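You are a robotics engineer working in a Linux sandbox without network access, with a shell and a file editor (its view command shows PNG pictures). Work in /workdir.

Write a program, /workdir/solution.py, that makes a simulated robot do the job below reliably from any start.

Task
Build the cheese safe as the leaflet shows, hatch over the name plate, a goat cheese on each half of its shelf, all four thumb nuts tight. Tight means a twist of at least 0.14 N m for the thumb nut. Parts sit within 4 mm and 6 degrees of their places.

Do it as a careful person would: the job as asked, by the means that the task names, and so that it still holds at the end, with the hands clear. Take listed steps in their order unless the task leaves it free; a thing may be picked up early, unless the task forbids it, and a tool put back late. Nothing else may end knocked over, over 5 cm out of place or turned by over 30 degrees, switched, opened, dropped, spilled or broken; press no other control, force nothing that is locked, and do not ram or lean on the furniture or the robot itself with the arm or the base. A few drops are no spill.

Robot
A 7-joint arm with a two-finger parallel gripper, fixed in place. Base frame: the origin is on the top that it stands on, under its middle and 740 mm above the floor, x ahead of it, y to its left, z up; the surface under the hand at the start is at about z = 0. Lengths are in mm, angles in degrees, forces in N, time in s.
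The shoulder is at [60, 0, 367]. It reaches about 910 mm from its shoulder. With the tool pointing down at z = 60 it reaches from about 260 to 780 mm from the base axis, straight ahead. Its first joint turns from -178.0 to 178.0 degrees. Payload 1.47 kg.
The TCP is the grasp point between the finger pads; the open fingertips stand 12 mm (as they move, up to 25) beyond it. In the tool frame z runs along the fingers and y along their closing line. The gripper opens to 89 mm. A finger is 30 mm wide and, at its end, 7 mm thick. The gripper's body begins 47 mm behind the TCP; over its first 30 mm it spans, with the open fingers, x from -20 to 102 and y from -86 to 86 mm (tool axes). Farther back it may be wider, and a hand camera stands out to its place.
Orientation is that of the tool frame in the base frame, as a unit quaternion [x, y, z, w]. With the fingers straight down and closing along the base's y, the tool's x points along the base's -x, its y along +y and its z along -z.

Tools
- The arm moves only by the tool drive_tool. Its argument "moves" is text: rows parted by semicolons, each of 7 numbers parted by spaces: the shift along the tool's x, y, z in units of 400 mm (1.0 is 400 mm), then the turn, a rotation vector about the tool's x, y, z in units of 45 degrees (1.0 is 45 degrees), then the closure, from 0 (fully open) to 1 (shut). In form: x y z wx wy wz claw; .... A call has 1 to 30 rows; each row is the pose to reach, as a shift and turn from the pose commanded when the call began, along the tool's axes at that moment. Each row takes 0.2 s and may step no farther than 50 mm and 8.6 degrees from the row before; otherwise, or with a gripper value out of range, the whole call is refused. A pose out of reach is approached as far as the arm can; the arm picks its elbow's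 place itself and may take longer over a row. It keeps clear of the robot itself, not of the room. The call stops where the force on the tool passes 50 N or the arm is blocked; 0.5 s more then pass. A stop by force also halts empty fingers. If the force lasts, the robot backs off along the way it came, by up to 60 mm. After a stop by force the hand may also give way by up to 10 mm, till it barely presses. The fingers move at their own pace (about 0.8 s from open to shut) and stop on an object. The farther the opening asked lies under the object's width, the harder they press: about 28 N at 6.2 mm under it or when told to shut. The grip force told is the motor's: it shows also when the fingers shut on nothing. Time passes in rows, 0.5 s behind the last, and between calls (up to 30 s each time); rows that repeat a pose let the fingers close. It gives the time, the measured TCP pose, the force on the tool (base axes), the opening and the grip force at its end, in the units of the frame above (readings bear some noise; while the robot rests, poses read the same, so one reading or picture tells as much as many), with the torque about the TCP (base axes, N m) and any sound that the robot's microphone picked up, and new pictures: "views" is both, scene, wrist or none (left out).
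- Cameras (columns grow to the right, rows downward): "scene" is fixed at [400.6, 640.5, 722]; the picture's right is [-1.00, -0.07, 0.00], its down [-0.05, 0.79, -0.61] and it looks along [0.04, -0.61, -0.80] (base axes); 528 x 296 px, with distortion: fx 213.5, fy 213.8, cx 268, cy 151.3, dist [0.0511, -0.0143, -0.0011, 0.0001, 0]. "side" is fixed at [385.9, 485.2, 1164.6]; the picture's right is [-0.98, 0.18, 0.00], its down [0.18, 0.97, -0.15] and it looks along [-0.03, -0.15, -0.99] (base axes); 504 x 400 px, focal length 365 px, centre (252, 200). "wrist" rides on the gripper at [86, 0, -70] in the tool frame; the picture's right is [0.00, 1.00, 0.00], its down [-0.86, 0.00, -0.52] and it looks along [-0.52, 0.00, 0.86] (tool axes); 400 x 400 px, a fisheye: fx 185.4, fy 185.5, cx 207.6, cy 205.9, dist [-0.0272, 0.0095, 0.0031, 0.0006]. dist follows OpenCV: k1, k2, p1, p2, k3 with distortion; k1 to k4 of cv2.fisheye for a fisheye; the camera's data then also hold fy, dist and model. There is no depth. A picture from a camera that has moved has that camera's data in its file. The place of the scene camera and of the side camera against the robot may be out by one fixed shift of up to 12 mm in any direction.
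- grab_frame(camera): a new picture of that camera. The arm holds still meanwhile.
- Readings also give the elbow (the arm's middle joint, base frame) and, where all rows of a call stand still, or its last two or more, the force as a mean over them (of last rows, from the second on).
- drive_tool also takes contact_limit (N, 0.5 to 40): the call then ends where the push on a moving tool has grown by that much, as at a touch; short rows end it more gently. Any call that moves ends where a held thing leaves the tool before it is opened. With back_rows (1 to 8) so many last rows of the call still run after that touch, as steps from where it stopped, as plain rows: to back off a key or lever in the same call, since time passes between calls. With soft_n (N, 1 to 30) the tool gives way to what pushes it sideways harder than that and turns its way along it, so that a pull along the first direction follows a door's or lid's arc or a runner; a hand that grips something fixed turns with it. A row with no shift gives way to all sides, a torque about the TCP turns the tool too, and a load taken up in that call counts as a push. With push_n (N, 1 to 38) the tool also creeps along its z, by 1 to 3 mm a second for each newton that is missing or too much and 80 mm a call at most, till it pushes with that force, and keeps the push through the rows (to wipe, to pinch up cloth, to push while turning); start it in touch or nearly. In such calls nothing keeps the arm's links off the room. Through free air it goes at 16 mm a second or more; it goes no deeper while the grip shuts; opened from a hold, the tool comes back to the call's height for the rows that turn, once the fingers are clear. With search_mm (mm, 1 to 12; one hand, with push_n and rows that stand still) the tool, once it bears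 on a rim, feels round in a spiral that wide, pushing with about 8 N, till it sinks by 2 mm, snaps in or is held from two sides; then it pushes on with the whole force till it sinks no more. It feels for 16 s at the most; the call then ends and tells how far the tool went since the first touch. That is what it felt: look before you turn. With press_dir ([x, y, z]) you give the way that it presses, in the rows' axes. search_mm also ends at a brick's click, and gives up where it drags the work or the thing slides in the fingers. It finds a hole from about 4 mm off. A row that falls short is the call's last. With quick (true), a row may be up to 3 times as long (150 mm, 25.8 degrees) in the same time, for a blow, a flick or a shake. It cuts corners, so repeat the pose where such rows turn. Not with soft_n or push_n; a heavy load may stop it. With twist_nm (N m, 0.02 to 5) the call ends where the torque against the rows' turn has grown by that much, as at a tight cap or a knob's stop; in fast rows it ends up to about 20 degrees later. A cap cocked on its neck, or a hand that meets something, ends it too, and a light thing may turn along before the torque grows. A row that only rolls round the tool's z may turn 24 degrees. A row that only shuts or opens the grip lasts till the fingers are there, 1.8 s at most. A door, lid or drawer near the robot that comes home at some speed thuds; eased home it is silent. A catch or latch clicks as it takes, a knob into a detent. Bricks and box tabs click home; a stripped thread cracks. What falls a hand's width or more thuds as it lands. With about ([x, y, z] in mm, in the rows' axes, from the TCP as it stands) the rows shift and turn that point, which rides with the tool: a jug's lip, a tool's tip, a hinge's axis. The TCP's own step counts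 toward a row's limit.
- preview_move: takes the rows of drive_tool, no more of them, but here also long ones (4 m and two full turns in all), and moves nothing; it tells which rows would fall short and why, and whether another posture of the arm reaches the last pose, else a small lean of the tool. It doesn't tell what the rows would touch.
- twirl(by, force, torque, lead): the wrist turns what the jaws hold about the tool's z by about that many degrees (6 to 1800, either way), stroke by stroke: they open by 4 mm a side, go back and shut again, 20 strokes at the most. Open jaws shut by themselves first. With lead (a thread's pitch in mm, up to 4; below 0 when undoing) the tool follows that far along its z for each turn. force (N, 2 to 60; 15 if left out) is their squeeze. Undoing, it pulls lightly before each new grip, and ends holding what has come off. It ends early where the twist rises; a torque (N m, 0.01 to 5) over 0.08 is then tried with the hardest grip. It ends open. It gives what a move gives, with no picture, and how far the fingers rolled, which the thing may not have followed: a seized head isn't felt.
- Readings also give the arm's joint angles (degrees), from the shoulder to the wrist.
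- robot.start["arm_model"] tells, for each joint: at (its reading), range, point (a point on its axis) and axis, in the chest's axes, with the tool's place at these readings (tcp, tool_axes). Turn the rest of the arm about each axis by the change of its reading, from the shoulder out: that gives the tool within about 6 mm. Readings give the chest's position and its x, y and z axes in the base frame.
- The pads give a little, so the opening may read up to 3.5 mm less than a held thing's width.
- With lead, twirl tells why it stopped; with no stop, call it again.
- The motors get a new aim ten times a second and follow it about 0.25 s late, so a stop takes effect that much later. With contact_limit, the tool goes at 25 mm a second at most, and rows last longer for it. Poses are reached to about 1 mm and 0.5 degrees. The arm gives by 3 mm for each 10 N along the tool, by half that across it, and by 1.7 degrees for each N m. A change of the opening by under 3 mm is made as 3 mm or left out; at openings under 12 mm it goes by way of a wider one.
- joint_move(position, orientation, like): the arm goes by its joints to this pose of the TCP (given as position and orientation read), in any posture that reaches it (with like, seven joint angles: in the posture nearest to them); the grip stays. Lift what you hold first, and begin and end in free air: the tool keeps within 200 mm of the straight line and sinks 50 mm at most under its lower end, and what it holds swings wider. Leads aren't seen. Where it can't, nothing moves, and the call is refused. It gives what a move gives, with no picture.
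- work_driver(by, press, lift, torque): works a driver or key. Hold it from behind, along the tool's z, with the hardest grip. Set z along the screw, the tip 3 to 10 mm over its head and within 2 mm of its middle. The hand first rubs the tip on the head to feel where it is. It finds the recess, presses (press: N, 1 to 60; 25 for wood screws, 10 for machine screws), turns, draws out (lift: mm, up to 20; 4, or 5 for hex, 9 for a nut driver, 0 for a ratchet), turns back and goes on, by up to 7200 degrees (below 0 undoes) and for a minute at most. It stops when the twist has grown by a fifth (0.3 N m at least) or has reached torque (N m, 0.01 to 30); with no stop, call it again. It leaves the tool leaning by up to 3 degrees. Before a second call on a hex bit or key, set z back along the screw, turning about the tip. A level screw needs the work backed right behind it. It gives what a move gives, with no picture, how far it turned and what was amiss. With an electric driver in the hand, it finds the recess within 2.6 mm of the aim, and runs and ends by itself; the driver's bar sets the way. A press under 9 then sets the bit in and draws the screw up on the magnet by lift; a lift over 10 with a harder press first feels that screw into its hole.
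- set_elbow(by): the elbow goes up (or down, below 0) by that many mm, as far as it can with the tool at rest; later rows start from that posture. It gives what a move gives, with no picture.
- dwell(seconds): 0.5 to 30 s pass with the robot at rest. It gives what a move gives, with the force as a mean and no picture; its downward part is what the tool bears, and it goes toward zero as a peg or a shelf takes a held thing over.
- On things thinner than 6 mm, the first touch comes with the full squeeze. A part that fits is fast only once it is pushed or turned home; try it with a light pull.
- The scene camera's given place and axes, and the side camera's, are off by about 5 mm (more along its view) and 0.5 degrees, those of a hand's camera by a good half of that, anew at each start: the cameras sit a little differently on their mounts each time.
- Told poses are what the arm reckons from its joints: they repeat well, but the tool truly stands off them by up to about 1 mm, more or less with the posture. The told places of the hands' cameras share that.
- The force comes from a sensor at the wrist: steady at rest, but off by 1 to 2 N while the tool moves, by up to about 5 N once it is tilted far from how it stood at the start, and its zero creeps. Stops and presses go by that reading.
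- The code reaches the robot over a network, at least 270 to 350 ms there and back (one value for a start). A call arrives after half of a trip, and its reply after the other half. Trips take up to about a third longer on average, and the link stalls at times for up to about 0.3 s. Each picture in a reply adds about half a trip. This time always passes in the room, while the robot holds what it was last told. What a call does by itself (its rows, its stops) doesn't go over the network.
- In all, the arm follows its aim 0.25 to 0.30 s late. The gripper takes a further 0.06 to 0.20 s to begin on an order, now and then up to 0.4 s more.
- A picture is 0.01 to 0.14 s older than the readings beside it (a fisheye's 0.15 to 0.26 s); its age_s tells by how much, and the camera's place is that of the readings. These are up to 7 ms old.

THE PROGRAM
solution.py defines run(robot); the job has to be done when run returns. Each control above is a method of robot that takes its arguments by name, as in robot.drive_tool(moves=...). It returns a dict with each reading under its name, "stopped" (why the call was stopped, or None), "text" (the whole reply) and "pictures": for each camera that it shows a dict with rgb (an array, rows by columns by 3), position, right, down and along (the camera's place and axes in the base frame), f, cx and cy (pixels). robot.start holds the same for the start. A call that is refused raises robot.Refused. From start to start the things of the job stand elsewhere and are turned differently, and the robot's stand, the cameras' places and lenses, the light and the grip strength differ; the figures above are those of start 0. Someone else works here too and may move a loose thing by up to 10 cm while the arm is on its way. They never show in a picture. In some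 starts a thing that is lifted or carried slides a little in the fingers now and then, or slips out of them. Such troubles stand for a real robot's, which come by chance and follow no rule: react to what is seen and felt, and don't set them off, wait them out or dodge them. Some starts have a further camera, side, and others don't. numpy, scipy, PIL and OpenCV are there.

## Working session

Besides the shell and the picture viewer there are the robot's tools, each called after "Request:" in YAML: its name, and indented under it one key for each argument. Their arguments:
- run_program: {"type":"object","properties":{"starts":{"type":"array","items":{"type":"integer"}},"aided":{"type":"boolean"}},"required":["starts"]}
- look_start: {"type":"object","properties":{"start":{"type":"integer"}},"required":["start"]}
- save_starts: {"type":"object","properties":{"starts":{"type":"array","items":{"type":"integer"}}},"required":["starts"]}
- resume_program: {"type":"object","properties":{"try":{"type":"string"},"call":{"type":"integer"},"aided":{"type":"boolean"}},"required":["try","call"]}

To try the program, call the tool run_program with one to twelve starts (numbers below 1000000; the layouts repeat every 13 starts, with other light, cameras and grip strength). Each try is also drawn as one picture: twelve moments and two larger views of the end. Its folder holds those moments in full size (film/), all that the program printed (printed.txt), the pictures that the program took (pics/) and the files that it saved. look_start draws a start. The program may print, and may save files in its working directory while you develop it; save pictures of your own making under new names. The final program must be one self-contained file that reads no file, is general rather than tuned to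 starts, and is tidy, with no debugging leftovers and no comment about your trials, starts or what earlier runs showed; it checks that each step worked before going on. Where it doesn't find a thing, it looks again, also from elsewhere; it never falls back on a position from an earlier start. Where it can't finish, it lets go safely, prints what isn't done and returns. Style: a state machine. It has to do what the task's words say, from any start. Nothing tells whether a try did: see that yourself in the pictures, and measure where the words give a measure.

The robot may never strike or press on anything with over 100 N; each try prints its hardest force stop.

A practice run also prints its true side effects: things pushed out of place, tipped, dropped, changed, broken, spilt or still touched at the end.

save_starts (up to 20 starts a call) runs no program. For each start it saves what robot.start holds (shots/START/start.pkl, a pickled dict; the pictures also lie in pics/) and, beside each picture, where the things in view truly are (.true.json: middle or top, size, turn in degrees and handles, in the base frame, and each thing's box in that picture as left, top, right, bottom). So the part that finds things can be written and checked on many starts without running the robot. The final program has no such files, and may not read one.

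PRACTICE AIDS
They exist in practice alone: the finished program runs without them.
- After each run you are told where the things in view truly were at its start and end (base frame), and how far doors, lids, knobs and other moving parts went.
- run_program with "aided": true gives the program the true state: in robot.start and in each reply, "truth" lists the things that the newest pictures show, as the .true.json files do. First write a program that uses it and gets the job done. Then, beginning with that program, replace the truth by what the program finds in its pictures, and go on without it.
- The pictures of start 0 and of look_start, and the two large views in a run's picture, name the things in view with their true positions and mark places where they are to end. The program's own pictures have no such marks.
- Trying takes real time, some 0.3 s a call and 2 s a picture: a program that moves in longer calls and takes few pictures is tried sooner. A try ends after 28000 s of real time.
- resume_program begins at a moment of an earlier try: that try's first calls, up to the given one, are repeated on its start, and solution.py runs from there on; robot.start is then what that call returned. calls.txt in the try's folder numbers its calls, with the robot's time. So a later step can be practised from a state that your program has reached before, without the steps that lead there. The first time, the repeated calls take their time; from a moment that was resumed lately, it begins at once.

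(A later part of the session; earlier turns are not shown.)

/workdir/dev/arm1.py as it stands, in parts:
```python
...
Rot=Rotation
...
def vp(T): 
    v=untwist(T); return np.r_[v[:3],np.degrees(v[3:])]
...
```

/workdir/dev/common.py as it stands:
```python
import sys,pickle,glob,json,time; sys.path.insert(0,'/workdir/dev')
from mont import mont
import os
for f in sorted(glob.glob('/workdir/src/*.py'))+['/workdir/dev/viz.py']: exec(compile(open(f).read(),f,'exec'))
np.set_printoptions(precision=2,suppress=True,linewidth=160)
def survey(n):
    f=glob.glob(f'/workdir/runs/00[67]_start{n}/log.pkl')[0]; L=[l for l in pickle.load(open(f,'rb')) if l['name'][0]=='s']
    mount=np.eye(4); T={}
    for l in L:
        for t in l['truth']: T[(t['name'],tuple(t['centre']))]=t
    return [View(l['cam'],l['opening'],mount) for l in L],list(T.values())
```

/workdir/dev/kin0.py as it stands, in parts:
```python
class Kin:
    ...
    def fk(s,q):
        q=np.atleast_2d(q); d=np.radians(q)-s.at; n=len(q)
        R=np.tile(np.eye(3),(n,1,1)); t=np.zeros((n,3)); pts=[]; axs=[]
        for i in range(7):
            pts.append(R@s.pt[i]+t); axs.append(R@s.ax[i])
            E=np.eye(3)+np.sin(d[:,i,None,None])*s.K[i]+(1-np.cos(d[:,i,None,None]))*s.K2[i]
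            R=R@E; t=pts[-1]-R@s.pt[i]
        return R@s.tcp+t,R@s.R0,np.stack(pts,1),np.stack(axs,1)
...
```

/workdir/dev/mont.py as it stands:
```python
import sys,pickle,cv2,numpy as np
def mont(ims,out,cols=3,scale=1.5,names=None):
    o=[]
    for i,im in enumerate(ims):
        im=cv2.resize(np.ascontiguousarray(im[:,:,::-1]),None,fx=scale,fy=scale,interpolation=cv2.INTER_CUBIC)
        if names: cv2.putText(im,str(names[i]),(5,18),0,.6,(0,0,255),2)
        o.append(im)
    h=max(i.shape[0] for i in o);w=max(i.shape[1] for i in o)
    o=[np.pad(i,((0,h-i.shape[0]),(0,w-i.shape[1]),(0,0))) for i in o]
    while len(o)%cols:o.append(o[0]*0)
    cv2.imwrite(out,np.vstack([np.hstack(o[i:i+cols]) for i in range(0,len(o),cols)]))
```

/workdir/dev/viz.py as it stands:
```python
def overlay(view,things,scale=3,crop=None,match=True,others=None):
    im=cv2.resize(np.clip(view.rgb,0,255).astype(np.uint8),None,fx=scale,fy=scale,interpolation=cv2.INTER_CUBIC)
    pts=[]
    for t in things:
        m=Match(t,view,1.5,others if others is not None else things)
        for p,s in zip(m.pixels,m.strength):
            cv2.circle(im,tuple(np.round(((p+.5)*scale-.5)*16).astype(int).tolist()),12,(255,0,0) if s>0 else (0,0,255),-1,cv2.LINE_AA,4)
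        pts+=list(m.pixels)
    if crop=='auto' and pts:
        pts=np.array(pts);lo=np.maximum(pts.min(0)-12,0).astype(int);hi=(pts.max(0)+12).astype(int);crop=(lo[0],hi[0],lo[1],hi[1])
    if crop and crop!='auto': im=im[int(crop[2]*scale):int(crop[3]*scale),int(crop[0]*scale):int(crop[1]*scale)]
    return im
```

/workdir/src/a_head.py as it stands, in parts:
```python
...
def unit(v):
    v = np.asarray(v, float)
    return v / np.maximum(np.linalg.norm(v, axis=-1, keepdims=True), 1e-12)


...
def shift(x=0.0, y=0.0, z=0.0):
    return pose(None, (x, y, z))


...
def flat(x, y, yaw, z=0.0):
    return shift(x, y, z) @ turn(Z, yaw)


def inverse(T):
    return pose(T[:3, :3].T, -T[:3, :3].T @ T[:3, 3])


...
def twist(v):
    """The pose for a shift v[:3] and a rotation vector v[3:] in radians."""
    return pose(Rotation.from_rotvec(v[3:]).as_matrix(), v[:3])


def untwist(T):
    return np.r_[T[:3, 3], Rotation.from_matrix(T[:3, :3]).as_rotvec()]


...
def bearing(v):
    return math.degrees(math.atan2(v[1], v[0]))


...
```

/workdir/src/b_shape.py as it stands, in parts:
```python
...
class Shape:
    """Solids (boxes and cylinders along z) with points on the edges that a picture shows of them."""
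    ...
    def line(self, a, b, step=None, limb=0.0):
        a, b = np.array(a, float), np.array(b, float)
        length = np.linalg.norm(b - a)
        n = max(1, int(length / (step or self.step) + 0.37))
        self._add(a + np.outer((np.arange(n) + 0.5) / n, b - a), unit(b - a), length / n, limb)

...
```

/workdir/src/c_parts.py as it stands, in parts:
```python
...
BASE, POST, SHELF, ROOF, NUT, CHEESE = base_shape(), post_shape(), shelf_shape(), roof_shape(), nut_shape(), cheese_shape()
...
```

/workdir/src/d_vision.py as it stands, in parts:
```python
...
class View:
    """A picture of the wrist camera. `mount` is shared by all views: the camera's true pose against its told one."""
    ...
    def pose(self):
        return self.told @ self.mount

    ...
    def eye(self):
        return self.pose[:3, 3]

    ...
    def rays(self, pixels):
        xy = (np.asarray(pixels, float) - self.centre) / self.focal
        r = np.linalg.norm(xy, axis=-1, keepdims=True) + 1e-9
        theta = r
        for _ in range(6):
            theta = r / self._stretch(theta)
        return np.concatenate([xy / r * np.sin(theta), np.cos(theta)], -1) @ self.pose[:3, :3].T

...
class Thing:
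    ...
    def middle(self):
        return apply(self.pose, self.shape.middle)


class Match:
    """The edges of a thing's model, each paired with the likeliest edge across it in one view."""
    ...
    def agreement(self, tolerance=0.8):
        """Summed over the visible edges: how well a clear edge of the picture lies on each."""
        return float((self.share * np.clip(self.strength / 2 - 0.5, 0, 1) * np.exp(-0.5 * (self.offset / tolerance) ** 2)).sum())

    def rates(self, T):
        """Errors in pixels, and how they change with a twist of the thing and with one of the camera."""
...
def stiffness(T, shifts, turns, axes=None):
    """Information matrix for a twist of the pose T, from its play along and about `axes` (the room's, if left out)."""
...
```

View /workdir/v/a.png

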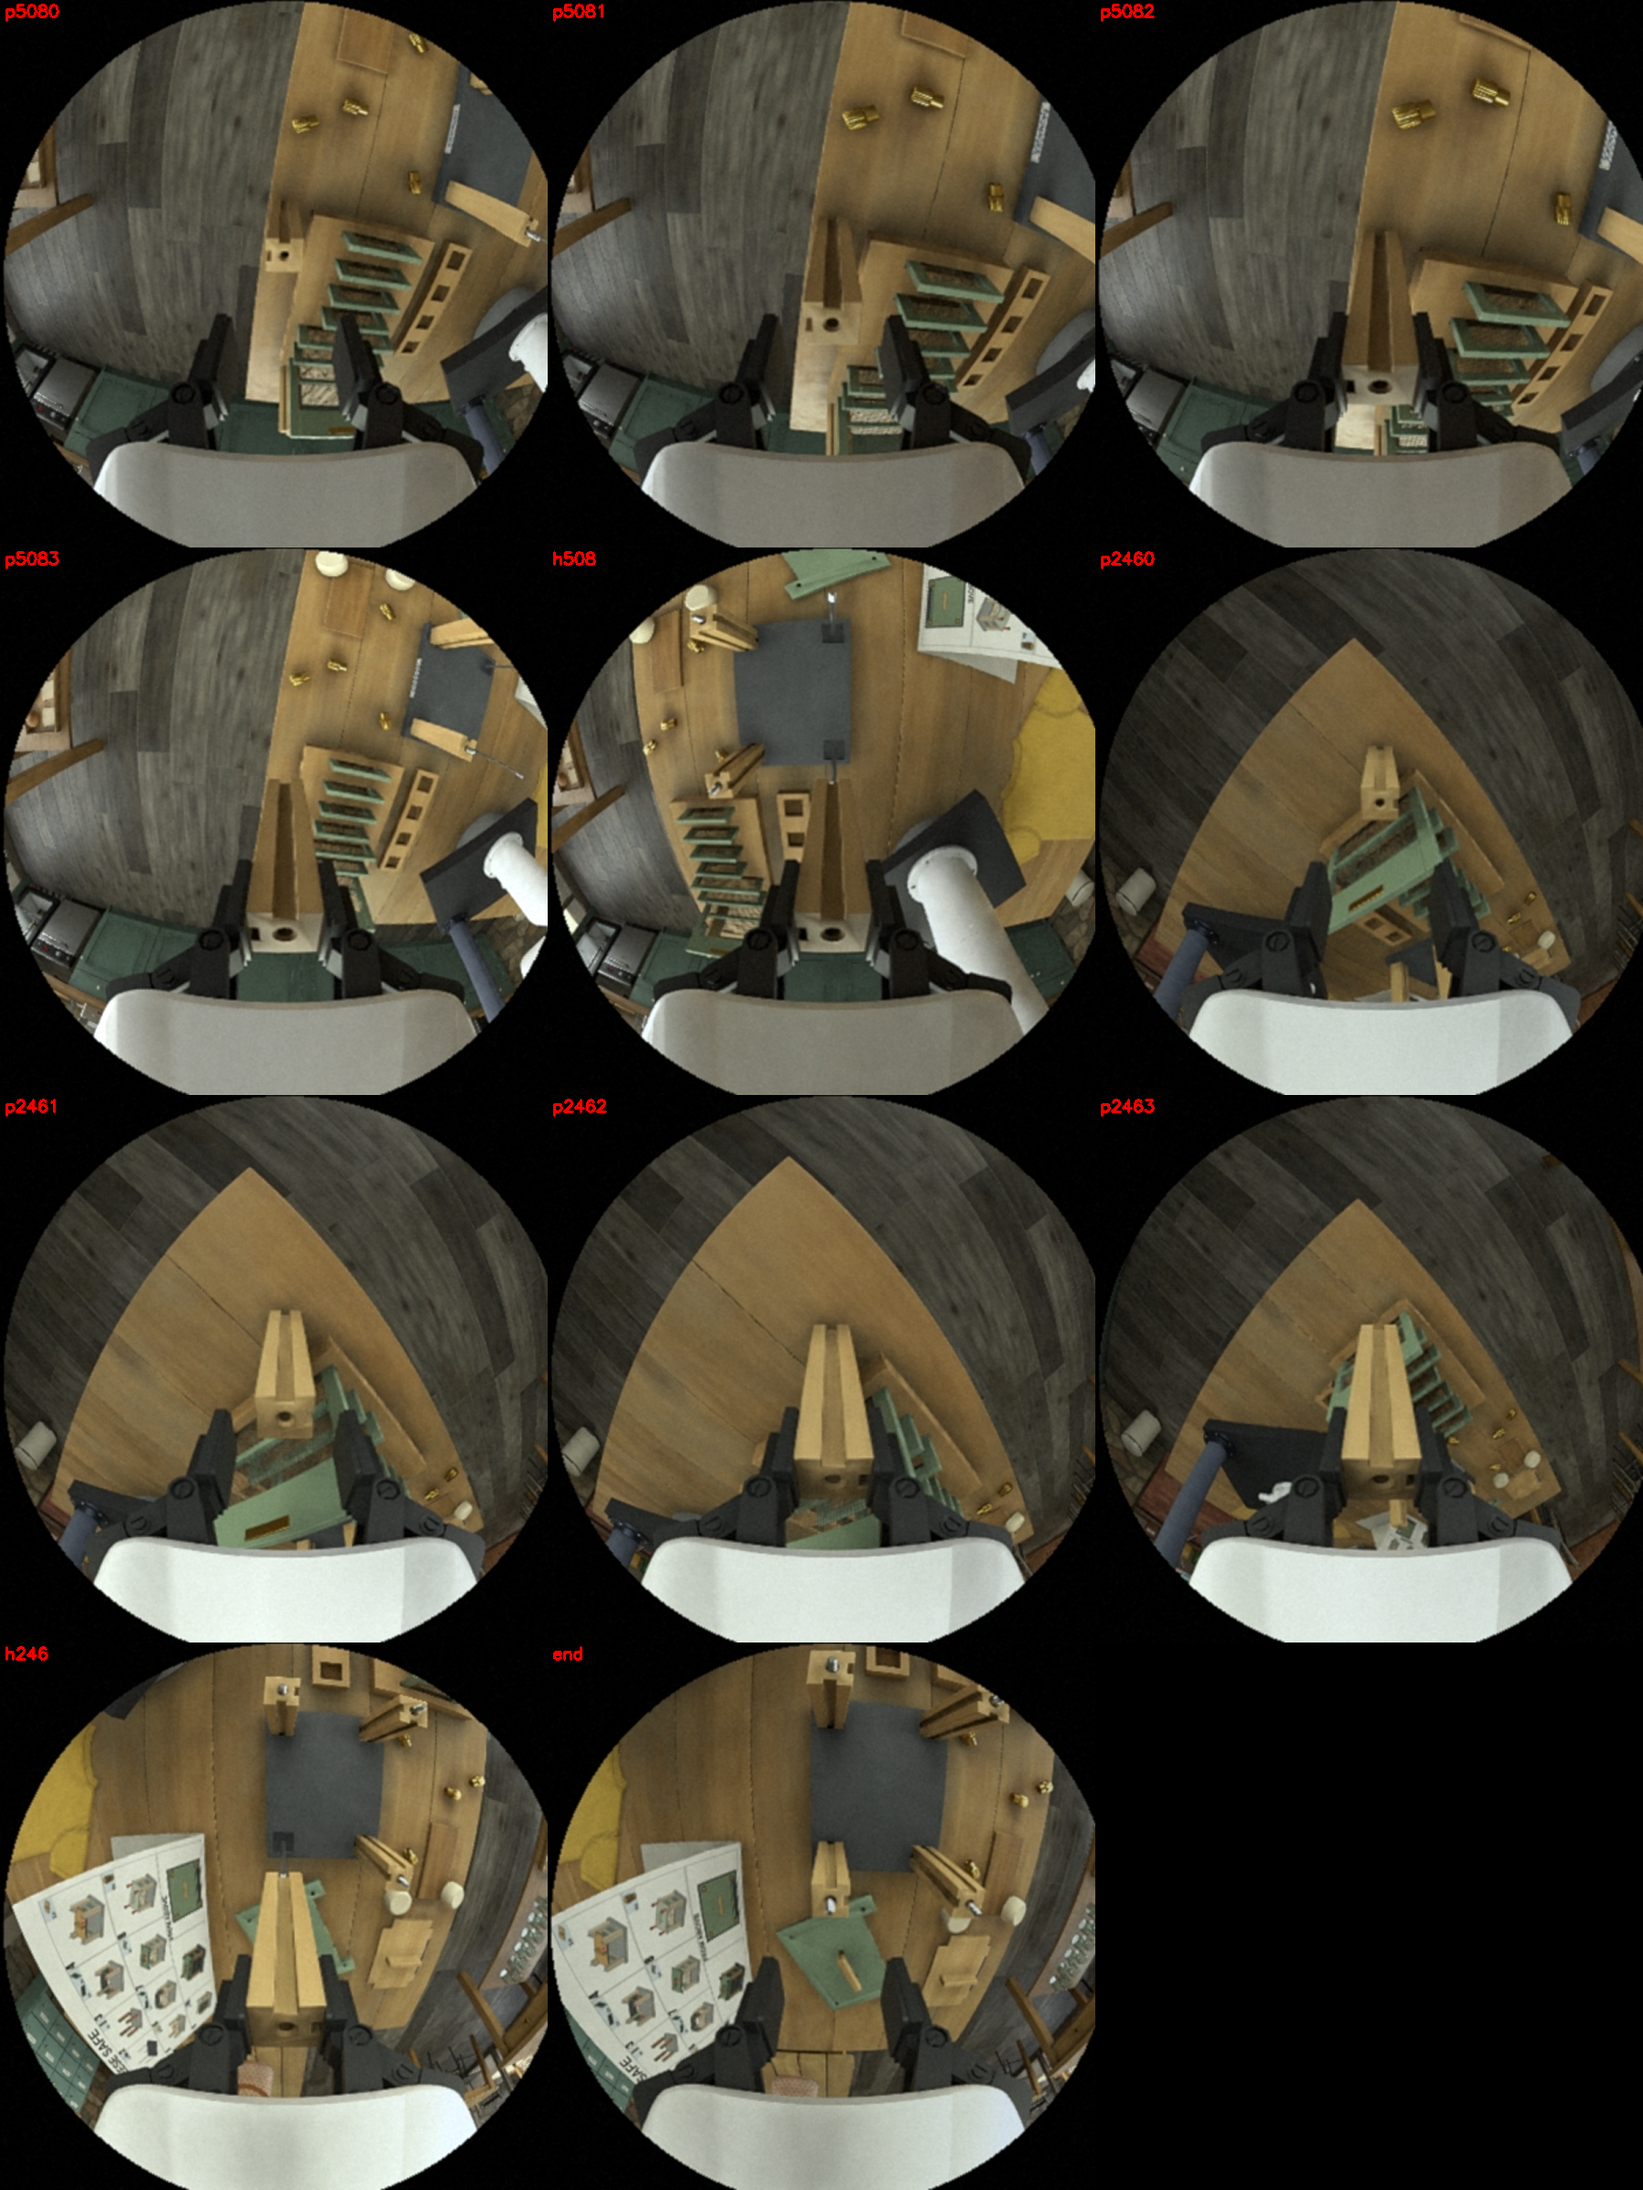

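```bash
cd /workdir && cat > dev/t5.py <<'E'
exec(open('/workdir/dev/common.py').read())
exec(open('/workdir/dev/kin0.py').read()); exec(open('/workdir/dev/arm1.py').read())
for n in (1,2,3,5,6,7,13):
    st=pickle.load(open(f'shots/{n}/start.pkl','rb'));k=Kin(st)
    f=glob.glob(f'/workdir/runs/00[67]_start{n}/log.pkl')[0]; L=[l for l in pickle.load(open(f,'rb')) if l['name'][0]=='s']
    for l in L: l['T']=pose(l['R'],l['p'])
    if n==2:
        for r in ('008','009','010'): L+=pickle.load(open(f'runs/{r}_start2/log.pkl','rb'))
    A=[];B=[];E=[]
    for l in L:
        v=View(l['cam'],88,np.eye(4));P,Q,pts,axs=k.fk(l['q'])
        e=np.r_[v.tool[:3,3]-l['T'][:3,3],200*Rot.from_matrix(v.tool[:3,:3]@l['T'][:3,:3].T).as_rotvec()]
        J=np.r_[np.cross(axs[0],P[0]-pts[0]).T,200*axs[0].T]
        A.append(J);B.append(np.eye(6));E.append(e)
    A=np.vstack(A);B=np.vstack(B);E=np.concatenate(E)
    out=[]
    for M in (A,B,np.c_[A,B]):
        x=np.linalg.lstsq(M,E,rcond=1e-3)[0];r=(E-M@x).reshape(-1,6);out.append((r[:,:3].std().round(2),(r[:,3:].std()/200*57.3).round(3)))
    print(n,len(L),'raw',E.reshape(-1,6)[:,:3].std().round(2),np.array(out).ravel(),'const',np.linalg.lstsq(B,E)[0]*[1,1,1,.286,.286,.286],'joint',np.linalg.lstsq(A,E)[0]*57.3)
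E
python dev/t5.py
```

```text
1 14 raw 0.64 [0.51 0.13 0.53 0.12 0.5  0.13] const [-0.81 -0.35  0.05  0.04  0.18 -0.02] joint [ 0.2  -0.06 -0.19  0.01 -0.07  0.19  0.09]
2 47 raw 0.48 [0.43 0.11 0.4  0.1  0.43 0.11] const [-0.01  0.58  0.08 -0.   -0.13 -0.  ] joint [ 0.25 -0.05 -0.18  0.07 -0.05 -0.1   0.11]
3 14 raw 0.55 [0.42 0.08 0.33 0.08 0.41 0.09] const [-0.89 -0.16  0.16 -0.    0.13 -0.08] joint [ 0.3  -0.07 -0.29  0.01 -0.08  0.18  0.16]
5 14 raw 0.46 [0.37 0.09 0.37 0.08 0.35 0.07] const [-0.52  0.09 -0.01  0.1   0.01 -0.02] joint [ 0.09 -0.07 -0.07  0.05  0.01  0.07  0.04]
6 14 raw 0.61 [0.54 0.09 0.44 0.1  0.47 0.1 ] const [ 0.12 -0.75  0.16  0.02  0.07 -0.12] joint [ 0.31 -0.03 -0.33 -0.01 -0.11  0.11  0.19]
7 14 raw 0.52 [0.48 0.08 0.36 0.09 0.45 0.08] const [ 0.25 -0.59  0.16  0.02  0.03 -0.01] joint [ 0.06  0.02 -0.09 -0.07 -0.03  0.11  0.  ]
13 14 raw 0.41 [0.37 0.11 0.36 0.1  0.38 0.09] const [-0.04  0.43  0.14 -0.01  0.16  0.02] joint [ 0.13  0.02 -0.11 -0.08  0.01  0.16  0.01]
```

```bash
cd /workdir && cat > dev/t6.py <<'E'
exec(open('/workdir/dev/common.py').read())
exec(open('/workdir/dev/kin0.py').read()); exec(open('/workdir/dev/arm1.py').read())
SH={'slate base':BASE,'grooved post':POST,'notched roof':ROOF,'divided shelf':SHELF}
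def world(T):
    o=[]
    for t in T:
        if t['name'] in SH and t['tilt']==0 and t['foot_top_z'][0]==0:
            s=SH[t['name']];P=flat(t['centre'][0],t['centre'][1],t['yaw'])@shift(-s.middle[0],-s.middle[1],0);o.append(Thing(s,P))
    return o
def bundle(n,mode,extra=()):
    st=pickle.load(open(f'shots/{n}/start.pkl','rb'));k=Kin(st)
    f=glob.glob(f'/workdir/runs/00[67]_start{n}/log.pkl')[0]; L=[l for l in pickle.load(open(f,'rb')) if l['name'][0]=='s']
    T={(t['name'],tuple(t['centre'])):t for l in L for t in l['truth']}
    L+=list(extra)
    things=world(T.values());P0=[t.pose for t in things];mount=np.eye(4)
    V=[View(l['cam'],l['opening'],mount) for l in L];J=[]
    for v,l in zip(V,L):
        P,Q,pts,axs=k.fk(l['q']);R=v.told[:3,:3];v.told0=v.told
        if mode=='joint': j=np.r_[(np.cross(axs[0],v.told[:3,3]-pts[0])@R).T,(axs[0]@R).T];pr=np.radians([.2]*7)
        if mode=='none': j=np.zeros((6,1));pr=np.ones(1)
        if mode=='rigid': j=np.r_[np.c_[R.T,(np.cross(np.eye(3),v.told[:3,3]-[400,100,300])@R).T],np.c_[np.zeros((3,3)),R.T]];pr=np.r_[1,1,1,np.radians([.3]*3)]
        J.append(j)
    m=len(pr);d=np.zeros(m);N=6+m+3*len(things)
    for reach in (5,4,3,2,2,1.5,1.5,1.5):
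        A=np.eye(N)*1e-3;b=np.zeros(N);play=np.r_[[3.]*3,np.radians([.4]*3),pr]
        A[:6+m,:6+m]=np.diag(1/play**2);b[:6+m]=-np.r_[untwist(mount),d]/play**2;E=[];S=0
        for i,t in enumerate(things):
            for v,j in zip(V,J):
                if np.linalg.norm(v.eye-t.middle)>600: continue
                M=Match(t,v,reach,things)
                if not M.count: continue
                e,rt,rc=M.rates(t.pose);G=np.zeros((M.count,N));G[:,:6]=rc;G[:,6:6+m]=rc@j;G[:,6+m+3*i:9+m+3*i]=rt[:,[0,1,5]]
                w=M.weight/(1+(e/(.45*reach))**2)**2;A+=G.T@(G*w[:,None]);b+=G.T@(w*e);E+=list(e[M.weight>5]);S+=M.agreement(.4)
        x=np.linalg.solve(A,b);mount[:]=mount@twist(x[:6]);d+=x[6:6+m]
        for v,j in zip(V,J): v.told=v.told0@twist(j@d)
        for i,t in enumerate(things): y=x[6+m+3*i:9+m+3*i];t.pose=t.pose@twist(np.array([y[0],y[1],0,0,0,y[2]]))
    print(n,mode,'mad %.3f S %.0f'%(np.median(np.abs(E)),S),'mount',vp(mount),'d',d*(57.3 if mode=='joint' else np.r_[1,1,1,[57.3]*3][:m]))
    print('    ',' '.join('%s%s'%(t.shape.name[0],np.round((t.pose-p)[:2,3],1)) for t,p in zip(things,P0)))
    return mount,V,things
if __name__=='__main__':
  for mode in ('none','rigid','joint'): bundle(2,mode,[l for l in pickle.load(open('runs/008_start2/log.pkl','rb'))][:7])
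  for n in (8,10,11):
    for mode in ('none','rigid','joint'): bundle(n,mode)
E
time python dev/t6.py
```

```text
2 none mad 0.273 S 3789 mount [-0.37 -1.98  0.44 -0.38  0.14 -0.27] d [0.]
     b[1.  0.8] p[0.2 1.7] p[0.7 2.1] p[0.9 0.7] p[0.6 1.4] s[2.1 2.2] r[1.8 1.9]
2 rigid mad 0.258 S 3813 mount [-0.39 -2.22  1.02 -0.36  0.14 -0.27] d [ 0.12 -0.45  1.02 -0.02  0.17 -0.32]
     b[-0.4  0.1] p[-0.2  0.5] p[1.1 0.9] p[ 1.6 -0.4] p[2.2 1.9] s[ 0.3 -0.5] r[-0.9  0.2]
2 joint mad 0.250 S 3874 mount [-0.6  -2.23  0.95 -0.34  0.19 -0.23] d [-0.2   0.17 -0.04 -0.39  0.12  0.27 -0.11]
     b[ 2.  -0.2] p[1.8 0.4] p[2.7 1.1] p[3.1 0.2] p[2.3 1.9] s[ 3.2 -0.7] r[2.  0.1]
8 none mad 0.239 S 1465 mount [-0.03  3.73  7.36 -0.1  -0.27  0.27] d [0.]
     b[0.3 0.8] p[-1.3 -2.8] p[-0.8  0.1] p[-4.2 -2.2] p[-0.   0.9] s[0.7 2. ] r[-0.1  1. ]
8 rigid mad 0.229 S 1453 mount [ 0.48  3.23  7.29 -0.02 -0.34  0.25] d [-0.03 -0.03  0.43 -0.23  0.28  0.01]
     b[-0.5 -0.5] p[-2. -3.] p[-0.8 -0.7] p[-4.4 -3.3] p[-0.8  0.6] s[0.4 0.8] r[-0.5 -0.6]
8 joint mad 0.209 S 1407 mount [ 2.53  3.59  7.08 -0.24  0.21  0.27] d [ 0.01  0.24  0.3  -0.23  0.6  -0.07  0.06]
     b[1.  1.2] p[-2.5 -1.5] p[-0.4  0.8] p[-2.7 -0.6] p[-0.9  1.4] s[1.8 3.2] r[1.2 2.2]
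10 none mad 0.194 S 1467 mount [ 0.5   1.16 -3.64  0.19 -0.03 -0.17] d [0.]
     b[ 0.4 -0.1] p[ 0.7 -0.1] p[ 1.1 -0.4] p[ 0.7 -0.7] p[ 1.1 -0.4] s[ 0.2 -0.1] r[ 0.7 -0.4]
10 rigid mad 0.191 S 1471 mount [ 0.68  0.53 -3.05  0.25 -0.04 -0.17] d [-0.01 -0.02  1.65 -0.14  0.06 -0.02]
     b[ 0.7 -0.7] p[ 1.  -0.2] p[ 1.5 -0.6] p[ 1. -1.] p[ 1.3 -0.5] s[ 0.8 -0.5] r[ 1.3 -1.1]
10 joint mad 0.189 S 1473 mount [ 0.16  0.86 -1.99 -0.12  0.06 -0.22] d [-0.    0.15  0.21 -0.36  0.13 -0.04 -0.04]
     b[0.8 1.8] p[-0.4  2. ] p[0.6 2.1] p[0.2 1.5] p[0.2 1.5] s[-0.6  3.8] r[0.8 3. ]
11 none mad 0.195 S 1719 mount [ 1.99 -2.65  1.43 -0.24 -0.17 -0.5 ] d [0.]
     b[ 0.2 -0.4] p[-0.8  0.2] p[-0.3  0. ] p[-1.   0.3] p[-1.2 -0.6] s[0.9 1.4] r[0.4 0.2]
11 rigid mad 0.191 S 1728 mount [ 2.22 -2.13  1.15 -0.17 -0.19 -0.49] d [ 0.03  0.16 -0.36 -0.12  0.12 -0.13]
     b[-0.6 -0.9] p[-0.6  0.5] p[-0.9 -0. ] p[-0.6 -0.2] p[-0.7 -0.3] s[-0.2 -0.1] r[-0.9 -1. ]
11 joint mad 0.170 S 1754 mount [ 2.29 -2.57  1.39 -0.32  0.24 -0.49] d [ 0.    0.2   0.53 -0.23  0.57  0.   -0.17]
     b[1.5 3.2] p[-4.   1.6] p[0.  2.1] p[-4.   5.2] p[-5.2  1.2] s[3.5 8.5] r[4.  6.1]
real	0m18.528s
user	0m18.145s
sys	0m0.557s
```

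```bash
cd /workdir && cat > dev/t7.py <<'E'
exec(open('/workdir/dev/common.py').read())
o=[]
for n in (2,8):
    V,_=survey(n);m=np.mean([v.rgb for v in V],0)
    im=(255*(m/255)**.6).astype(np.uint8)[215:395,55:360]
    o.append(im)
mont(o,'v/a.png',1,4.5)
E
python dev/t7.py
```

```text
(no output)
```

View /workdir/v/a.png

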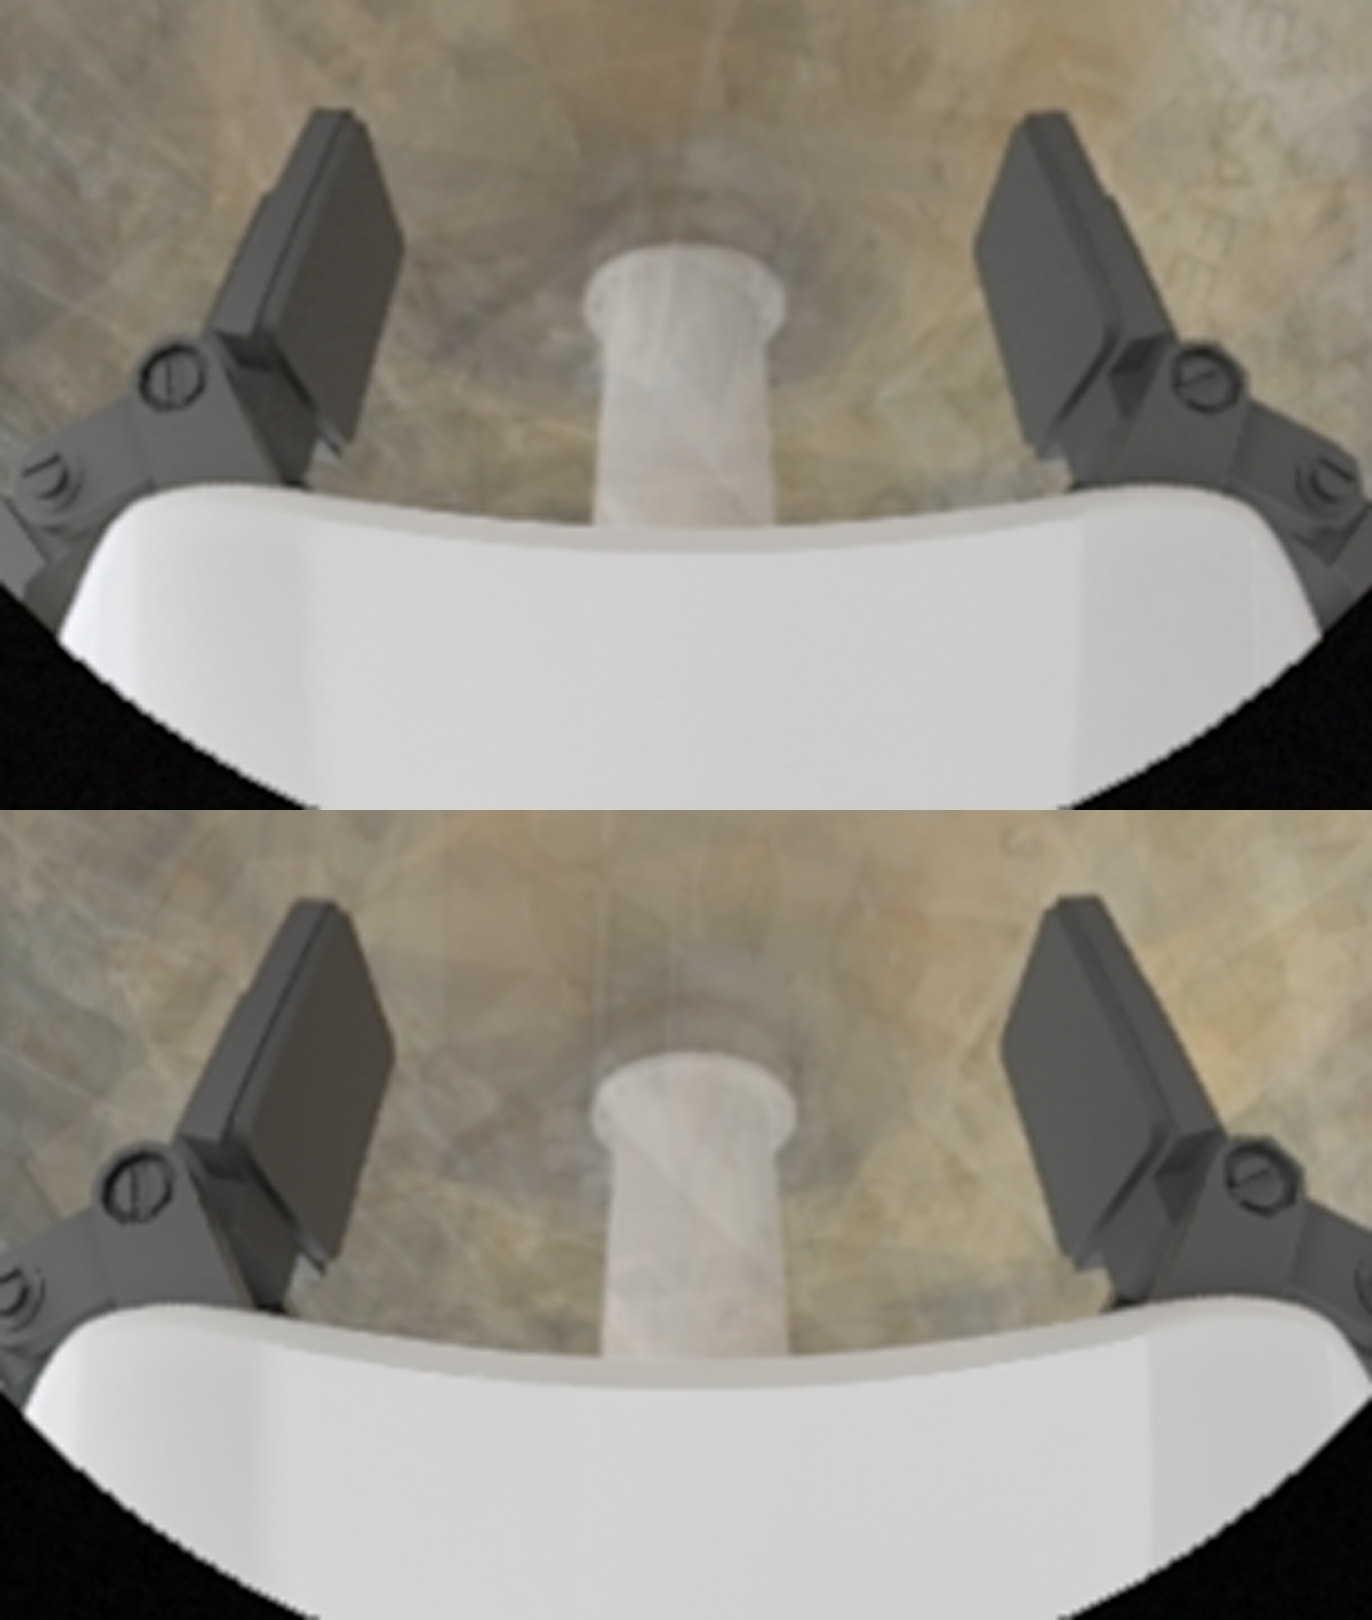

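```bash
cd /workdir && cat > dev/t8.py <<'E'
exec(open('/workdir/dev/t6.py').read().split("if __name__")[0].replace("np.r_[[3.]*3,np.radians([.4]*3),pr]","np.r_[3,3,6.,np.radians([.4]*3),pr]").replace("(5,4,3,2,2,1.5,1.5,1.5)","(8,6,5,4,3,2,2,1.5,1.5,1.5)"))
out={}
for n in (1,2,3,4,5,6,7,8,9,10,11,12,13):
    m,V,things=bundle(n,'none');out[n]=(m.copy(),[(t.shape.name,t.pose) for t in things])
pickle.dump(out,open('dev/mounts0.pkl','wb'))
V,_=survey(2);v=V[0];v.mount[:]=out[2][0];C=inverse(v.tool)@v.pose
def bp(u,w,axis,val):
    r=v.rays(np.array([u/4.5+55-.4,w/4.5+215-.4]))@v.tool[:3,:3];return C[:3,3]+r*(val-C[axis,3])/r[axis]
for name,pts in dict(far=[(400,255,0,-14),(358,435,0,-14),(976,255,0,-14),(1024,435,0,-14)],tip=[(370,135,1,-44.45),(402,235,1,-44.45),(1008,140,1,44.45),(977,238,1,44.45)],
  end=[(315,110,0,15),(348,110,0,15),(1030,112,0,15),(1062,112,0,15)],out=[(275,188,0,15),(264,197,0,15),(204,328,0,15),(1105,190,0,15),(1115,200,0,15),(1174,335,0,15)],
  body=[(320,492,2,-47),(500,518,2,-47),(690,527,2,-47),(1060,494,2,-47),(110,525,2,-50),(62,630,2,-60),(1268,525,2,-50),(1320,630,2,-60)],screw=[(172,378,0,14),(1208,378,0,14),(172,345,0,14)]).items():
    print(name,*[bp(*p) for p in pts])
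E
time python dev/t8.py | grep -v '^    '
```

```text
1 none mad 0.181 S 1058 mount [ 0.57  1.44 -6.44 -0.01  0.45  0.18] d [0.]
2 none mad 0.218 S 1777 mount [-1.88 -2.3  -0.02 -0.41  0.15 -0.46] d [0.]
3 none mad 0.166 S 1413 mount [ 2.04 -2.1  -0.52  0.15  0.17 -0.05] d [0.]
4 none mad 0.163 S 1572 mount [ 0.83  0.1   2.83  0.36 -0.07 -0.09] d [0.]
5 none mad 0.150 S 1239 mount [-1.91  0.44 -7.13  0.41  0.27 -0.07] d [0.]
6 none mad 0.181 S 1235 mount [ 2.69 -0.31 -2.24 -0.01 -0.08 -0.04] d [0.]
7 none mad 0.148 S 1376 mount [0.93 0.19 0.49 0.21 0.21 0.08] d [0.]
8 none mad 0.176 S 1703 mount [-0.6   3.95  7.66 -0.08 -0.29  0.27] d [0.]
9 none mad 0.158 S 1087 mount [ 1.46 -0.05  7.32 -0.34  0.13 -0.  ] d [0.]
10 none mad 0.195 S 1467 mount [ 0.5   1.16 -3.65  0.19 -0.03 -0.17] d [0.]
11 none mad 0.196 S 1719 mount [ 2.   -2.65  1.43 -0.24 -0.17 -0.5 ] d [0.]
12 none mad 0.153 S 1647 mount [ 1.56  1.37  0.54 -0.02  0.25  0.05] d [0.]
13 none mad 0.173 S 1587 mount [ 0.08  1.25 -5.87  0.3   0.08 -0.11] d [0.]
far [-14.   -46.65   9.02] [-14.   -45.36 -23.72] [-14.    44.43   9.78] [-14.    44.14 -23.35]
tip [ 13.18 -44.45   8.33] [ -7.48 -44.45   7.97] [ 8.77 44.45 12.75] [-11.78  44.45  11.53]
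end [ 15.   -53.27  10.64] [ 15.   -48.23  11.1 ] [15.   45.88 11.7 ] [15.   50.86 11.35]
out [ 15.   -53.59  -4.63] [ 15.   -54.56  -6.37] [ 15.   -54.7  -27.13] [15.   51.71 -4.07] [15.   52.48 -5.96] [ 15.    52.37 -27.38]
body [ 25.27 -30.7  -47.  ] [ 25.65 -15.62 -47.  ] [ 25.92  -1.3  -47.  ] [ 25.39  28.27 -47.  ] [  0.59 -67.39 -50.  ] [-109.94 -153.27  -60.  ] [  2.62  64.4  -50.  ] [-107.41  154.21  -60.  ]
screw [ 14.   -56.82 -33.94] [ 14.    55.22 -33.39] [ 14.   -58.63 -29.75]
real	0m19.004s
user	0m18.828s
sys	0m0.353s
```

```bash
cd /workdir && cat > dev/t9.py <<'E'
exec(open('/workdir/dev/common.py').read())
exec(open('/workdir/dev/kin0.py').read()); exec(open('/workdir/dev/arm1.py').read())
import copy
M0=pickle.load(open('dev/mounts0.pkl','rb'));SH={s.name:s for s in (BASE,POST,ROOF,SHELF)}
SEG=np.array([[(-14,44.45,8),(-14,44.45,-22)],[(-11,44.45,11),(10,44.45,11)],[(15,47.8,11.5),(15,51.2,11.5)],[(15,52.3,9.5),(15,52.6,-2.5)],[(15,53.5,-8),(15,53.5,-25)],
 [(23,2,-45.8),(23,30,-45.8)],[(17,50.3,-55.5),(17,50.3,-63)]],float)
def hand(SEG):
    s=Shape('hand',2.);own=[]
    for side in (1,-1):
        for i,(a,b) in enumerate(SEG):
            n0=len(s.points);s.line(a*(1,side,1),b*(1,side,1),step=1 if i in(2,6) else 2);n=len(s.points)-n0
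            own+=[(i,side,(j+.5)/n) for j in range(n)]
    s.middle=np.zeros(3);s.radius=1;return s,np.array(own)
D={}
for n,(m,th) in M0.items():
    f=glob.glob(f'/workdir/runs/00[67]_start{n}/log.pkl')[0]; L=[l for l in pickle.load(open(f,'rb')) if l['name'][0]=='s']
    V=[View(l['cam'],l['opening'],m) for l in L];h=copy.copy(V[0]);h.rgb=np.mean([v.rgb for v in V],0);h.usable=np.ones((400,400),bool);h.grain=1.
    D[n]=(m,V,h,[Thing(SH[a],b) for a,b in th])
S0=SEG.copy();K=SEG.size
for reach in (6,5,4,3,2,2,1.5,1.5,1.5,1.5):
    N=K+6*len(D);A=np.zeros((N,N));b=np.zeros(N);s,own=hand(SEG)
    for i in range(len(SEG)):
        t=unit(SEG[i,1]-SEG[i,0]);sd=.8 if i<5 else 4
        for e in (0,1):
            sl=slice(6*i+3*e,6*i+3*e+3);I=np.eye(3)/sd**2+np.outer(t,t)*100;A[sl,sl]+=I;b[sl]+=I@(S0[i,e]-SEG[i,e])
    EH=[];back=[]
    for c,(n,(m,V,h,things)) in enumerate(D.items()):
        sl=np.arange(6)+K+6*c;play=np.r_[2,2,5.,np.radians([.3]*3)];A[sl,sl]+=1/play**2;b[sl]-=untwist(m)/play**2
        M=Match(Thing(s,h.tool),h,reach);e,rt,rc=M.rates(h.tool);G=np.zeros((M.count,N));G[:,sl]=rc
        for r,(i,side,u) in enumerate(own[M.index]):
            i=int(i);g=rt[r,:3]*(1,side,1);G[r,6*i:6*i+3]=g*(1-u);G[r,6*i+3:6*i+6]=g*u
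        w=M.weight/(1+(e/(.45*reach))**2)**2;A+=G.T@(G*w[:,None]);b+=G.T@(w*e);EH.append((own[M.index][:,0],e))
        for t in things:
            a=np.zeros((12,12));bb=np.zeros(12);info=stiffness(t.pose,(30,30,1.),(.25,.25,20));a[6:,6:]=info;bb[6:]=-info@untwist(inverse(flat(*t.pose[:2,3],bearing(t.pose[:3,0])))@t.pose)
            for v in V:
                if np.linalg.norm(v.eye-t.middle)>550: continue
                M=Match(t,v,min(reach,3),things)
                if not M.count: continue
                e,rt,rc=M.rates(t.pose);G=np.c_[rc,rt];w=.05*M.weight/(1+(e/(.45*min(reach,3)))**2)**2;a+=G.T@(G*w[:,None]);bb+=G.T@(w*e)
            Ki=np.linalg.inv(a[6:,6:]);A[np.ix_(sl,sl)]+=a[:6,:6]-a[:6,6:]@Ki@a[6:,:6];b[sl]+=bb[:6]-a[:6,6:]@Ki@bb[6:];back.append((t,sl,Ki,a[6:,:6],bb[6:]))
    x=np.linalg.solve(A,b);SEG+=x[:K].reshape(SEG.shape)
    for c,(n,(m,V,h,things)) in enumerate(D.items()): m[:]=m@twist(x[K+6*c:K+6*c+6])
    for t,sl,Ki,a,bb in back: t.pose=t.pose@twist(Ki@(bb-a@x[sl]))
ids=np.concatenate([a for a,e in EH]);E=np.concatenate([e for a,e in EH]);print([round(float(np.median(np.abs(E[ids==i]))),3) for i in range(len(SEG))])
print(np.round(SEG,2).tolist());sd=np.sqrt(np.diag(np.linalg.inv(A)));print(sd[K:K+6]*[1,1,1,57,57,57])
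for n,(m,V,h,things) in D.items(): print(n,vp(m),np.mean([t.pose[2,3] for t in things]).round(2),things[0].shape.name,things[0].pose[:2,2]*57.3)
pickle.dump((SEG,{n:d[0] for n,d in D.items()}),open('dev/hand.pkl','wb'))
mont([overlay(D[n][2],[Thing(hand(SEG)[0],D[n][2].tool)],4,(55,360,215,375)) for n in (5,8)],'v/a.png',1,1)
E
time python dev/t9.py
```

```text
[0.104, 0.084, 0.123, 0.096, 0.094, 0.106, 1.522]
[[[-13.44, 44.24, 8.0], [-13.39, 44.11, -22.0]], [[-11.0, 44.6, 10.35], [10.0, 44.52, 10.23]], [[14.5, 47.81, 10.88], [14.54, 51.21, 10.9]], [[16.1, 51.26, 9.53], [16.34, 51.21, -2.47]], [[12.42, 55.05, -7.95], [12.24, 55.27, -24.94]], [[25.15, 2.04, -47.39], [24.59, 30.02, -47.53]], [[18.63, 48.51, -56.07], [17.0, 50.12, -63.03]]]
[0.11 0.23 0.17 0.08 0.04 0.04]
1 [ 1.26  0.78 -6.41  0.06  0.43  0.19] -0.37 base [-0.02 -0.01]
2 [-0.5  -1.17  0.09 -0.26  0.11 -0.32] 0.12 base [-0.07  0.04]
3 [ 1.67 -3.05 -0.27  0.14  0.19 -0.04] -0.46 base [-0.01  0.01]
4 [ 0.23 -0.36  3.2   0.27  0.06  0.  ] -0.02 base [0. 0.]
5 [-1.58 -1.34 -6.69  0.13  0.16 -0.1 ] -0.18 base [-0.02  0.  ]
6 [ 2.28 -0.68 -1.69  0.1  -0.01  0.02] -0.49 base [-0.02  0.03]
7 [ 0.22 -0.57  0.86 -0.    0.25  0.07] 0.14 base [0.05 0.01]
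8 [-0.55  2.89  7.34 -0.26 -0.27  0.31] 0.07 base [-0.05  0.06]
9 [ 0.21 -0.    7.46 -0.22  0.16 -0.06] -0.2 base [0.01 0.02]
10 [-0.35  1.75 -3.61  0.38  0.08 -0.11] -0.12 base [-0.05  0.01]
11 [ 2.15 -2.1   0.82 -0.09 -0.15 -0.44] 0.17 base [-0.04  0.04]
12 [ 0.94  0.98  0.04  0.01  0.23 -0.03] 0.0 base [-0.04 -0.01]
13 [-0.26 -0.12 -5.73  0.14  0.1  -0.09] -0.18 base [-0.01  0.06]
real	0m15.955s
user	0m28.485s
sys	0m0.363s
```

View /workdir/v/a.png

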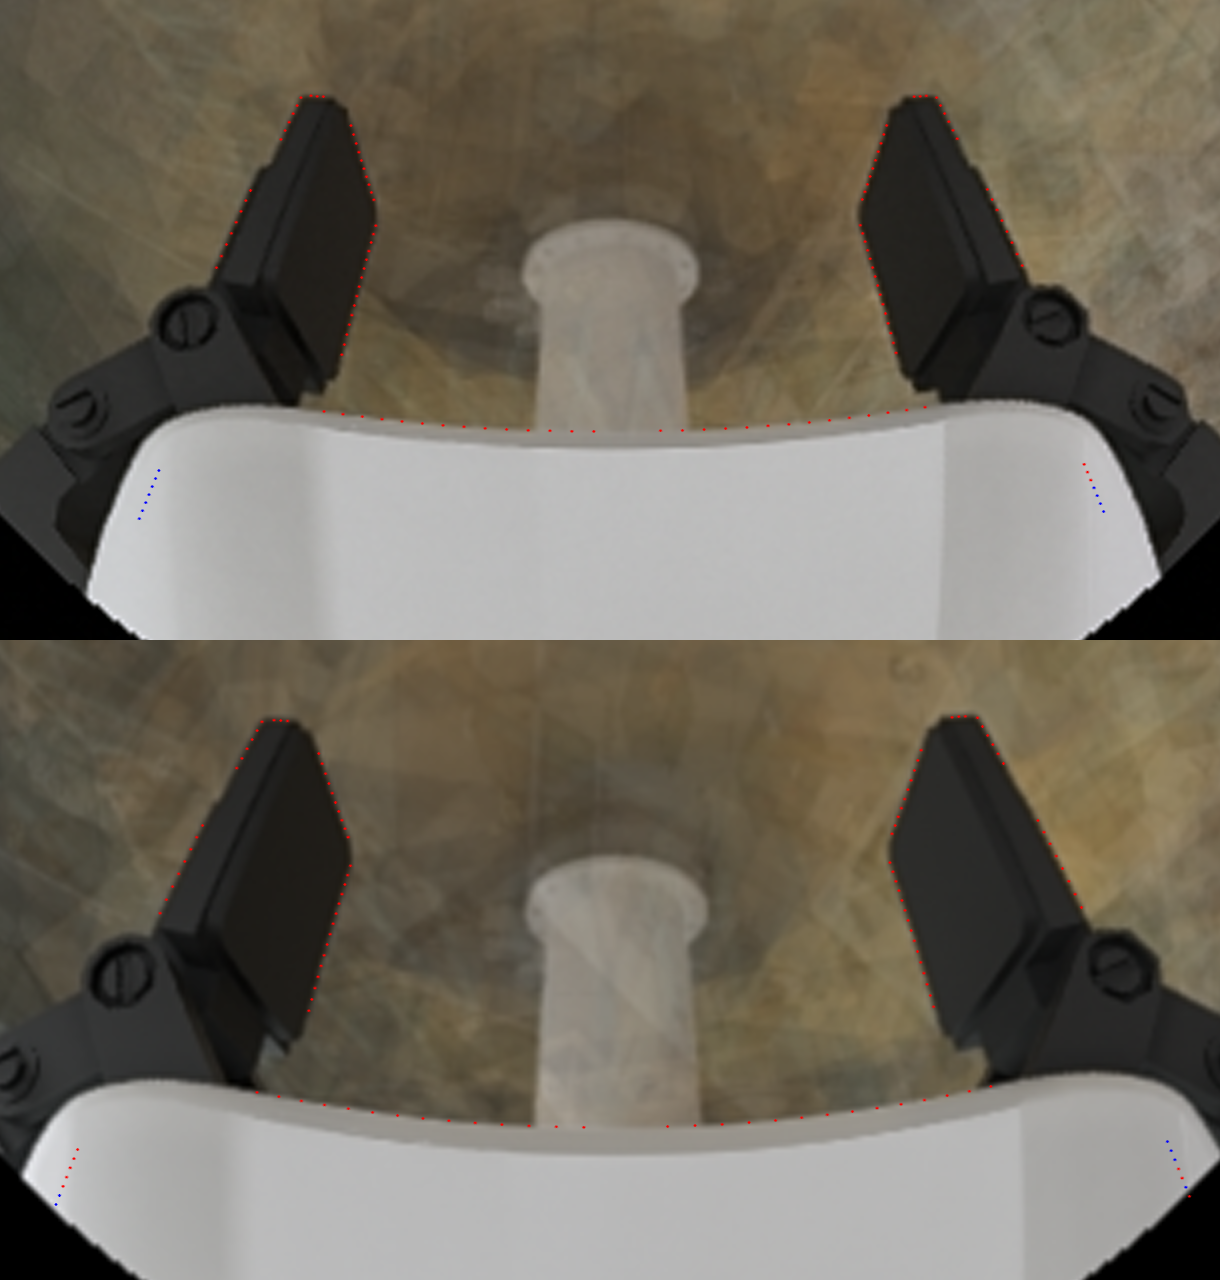

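```bash
cd /workdir && cat > dev/t10.py <<'E'
exec(open('/workdir/dev/common.py').read())
SEG,M=pickle.load(open('dev/hand.pkl','rb'))
for n,pts in ((2,[(110,525),(68,615),(1268,525),(1314,615),(200,484),(1180,486)]),(8,[(70,1338-810),(30,1400-810),(1330,1325-810),(1362,1372-810)])):
    V,_=survey(n);v=V[0];v.mount[:]=M[n];C=inverse(v.tool)@v.pose
    for u,w in pts:
        r=v.rays(np.array([u/4.5+55-.4,w/4.5+215-.4]))@v.tool[:3,:3];print(n,u,w,*[C[:3,3]+r*(x-C[0,3])/r[0] for x in (15,20,24)])
E
python dev/t10.py
```

```text
2 110 525 [ 15.   -54.8  -53.55] [ 20.   -51.05 -54.64] [ 24.   -48.05 -55.51]
2 68 615 [ 15.   -55.93 -64.19] [ 20.   -52.1  -64.54] [ 24.   -49.04 -64.82]
2 1268 525 [ 15.    55.18 -53.31] [ 20.    51.33 -54.42] [ 24.    48.25 -55.3 ]
2 1314 615 [ 15.    56.8  -64.21] [ 20.    52.84 -64.56] [ 24.    49.67 -64.85]
2 200 484 [ 15.   -46.41 -46.22] [ 20.   -43.24 -47.82] [ 24.  -40.7 -49.1]
2 1180 486 [ 15.    46.77 -46.24] [ 20.    43.5  -47.84] [ 24.    40.89 -49.11]
8 70 528 [ 15.   -54.9  -52.58] [ 20.   -50.72 -53.55] [ 24.   -47.39 -54.32]
8 30 590 [ 15.   -56.68 -59.83] [ 20.   -52.37 -60.25] [ 24.   -48.92 -60.58]
8 1330 515 [ 15.    55.27 -52.24] [ 20.    50.98 -53.23] [ 24.    47.55 -54.03]
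8 1362 562 [ 15.    56.73 -57.87] [ 20.    52.34 -58.43] [ 24.    48.82 -58.88]
```

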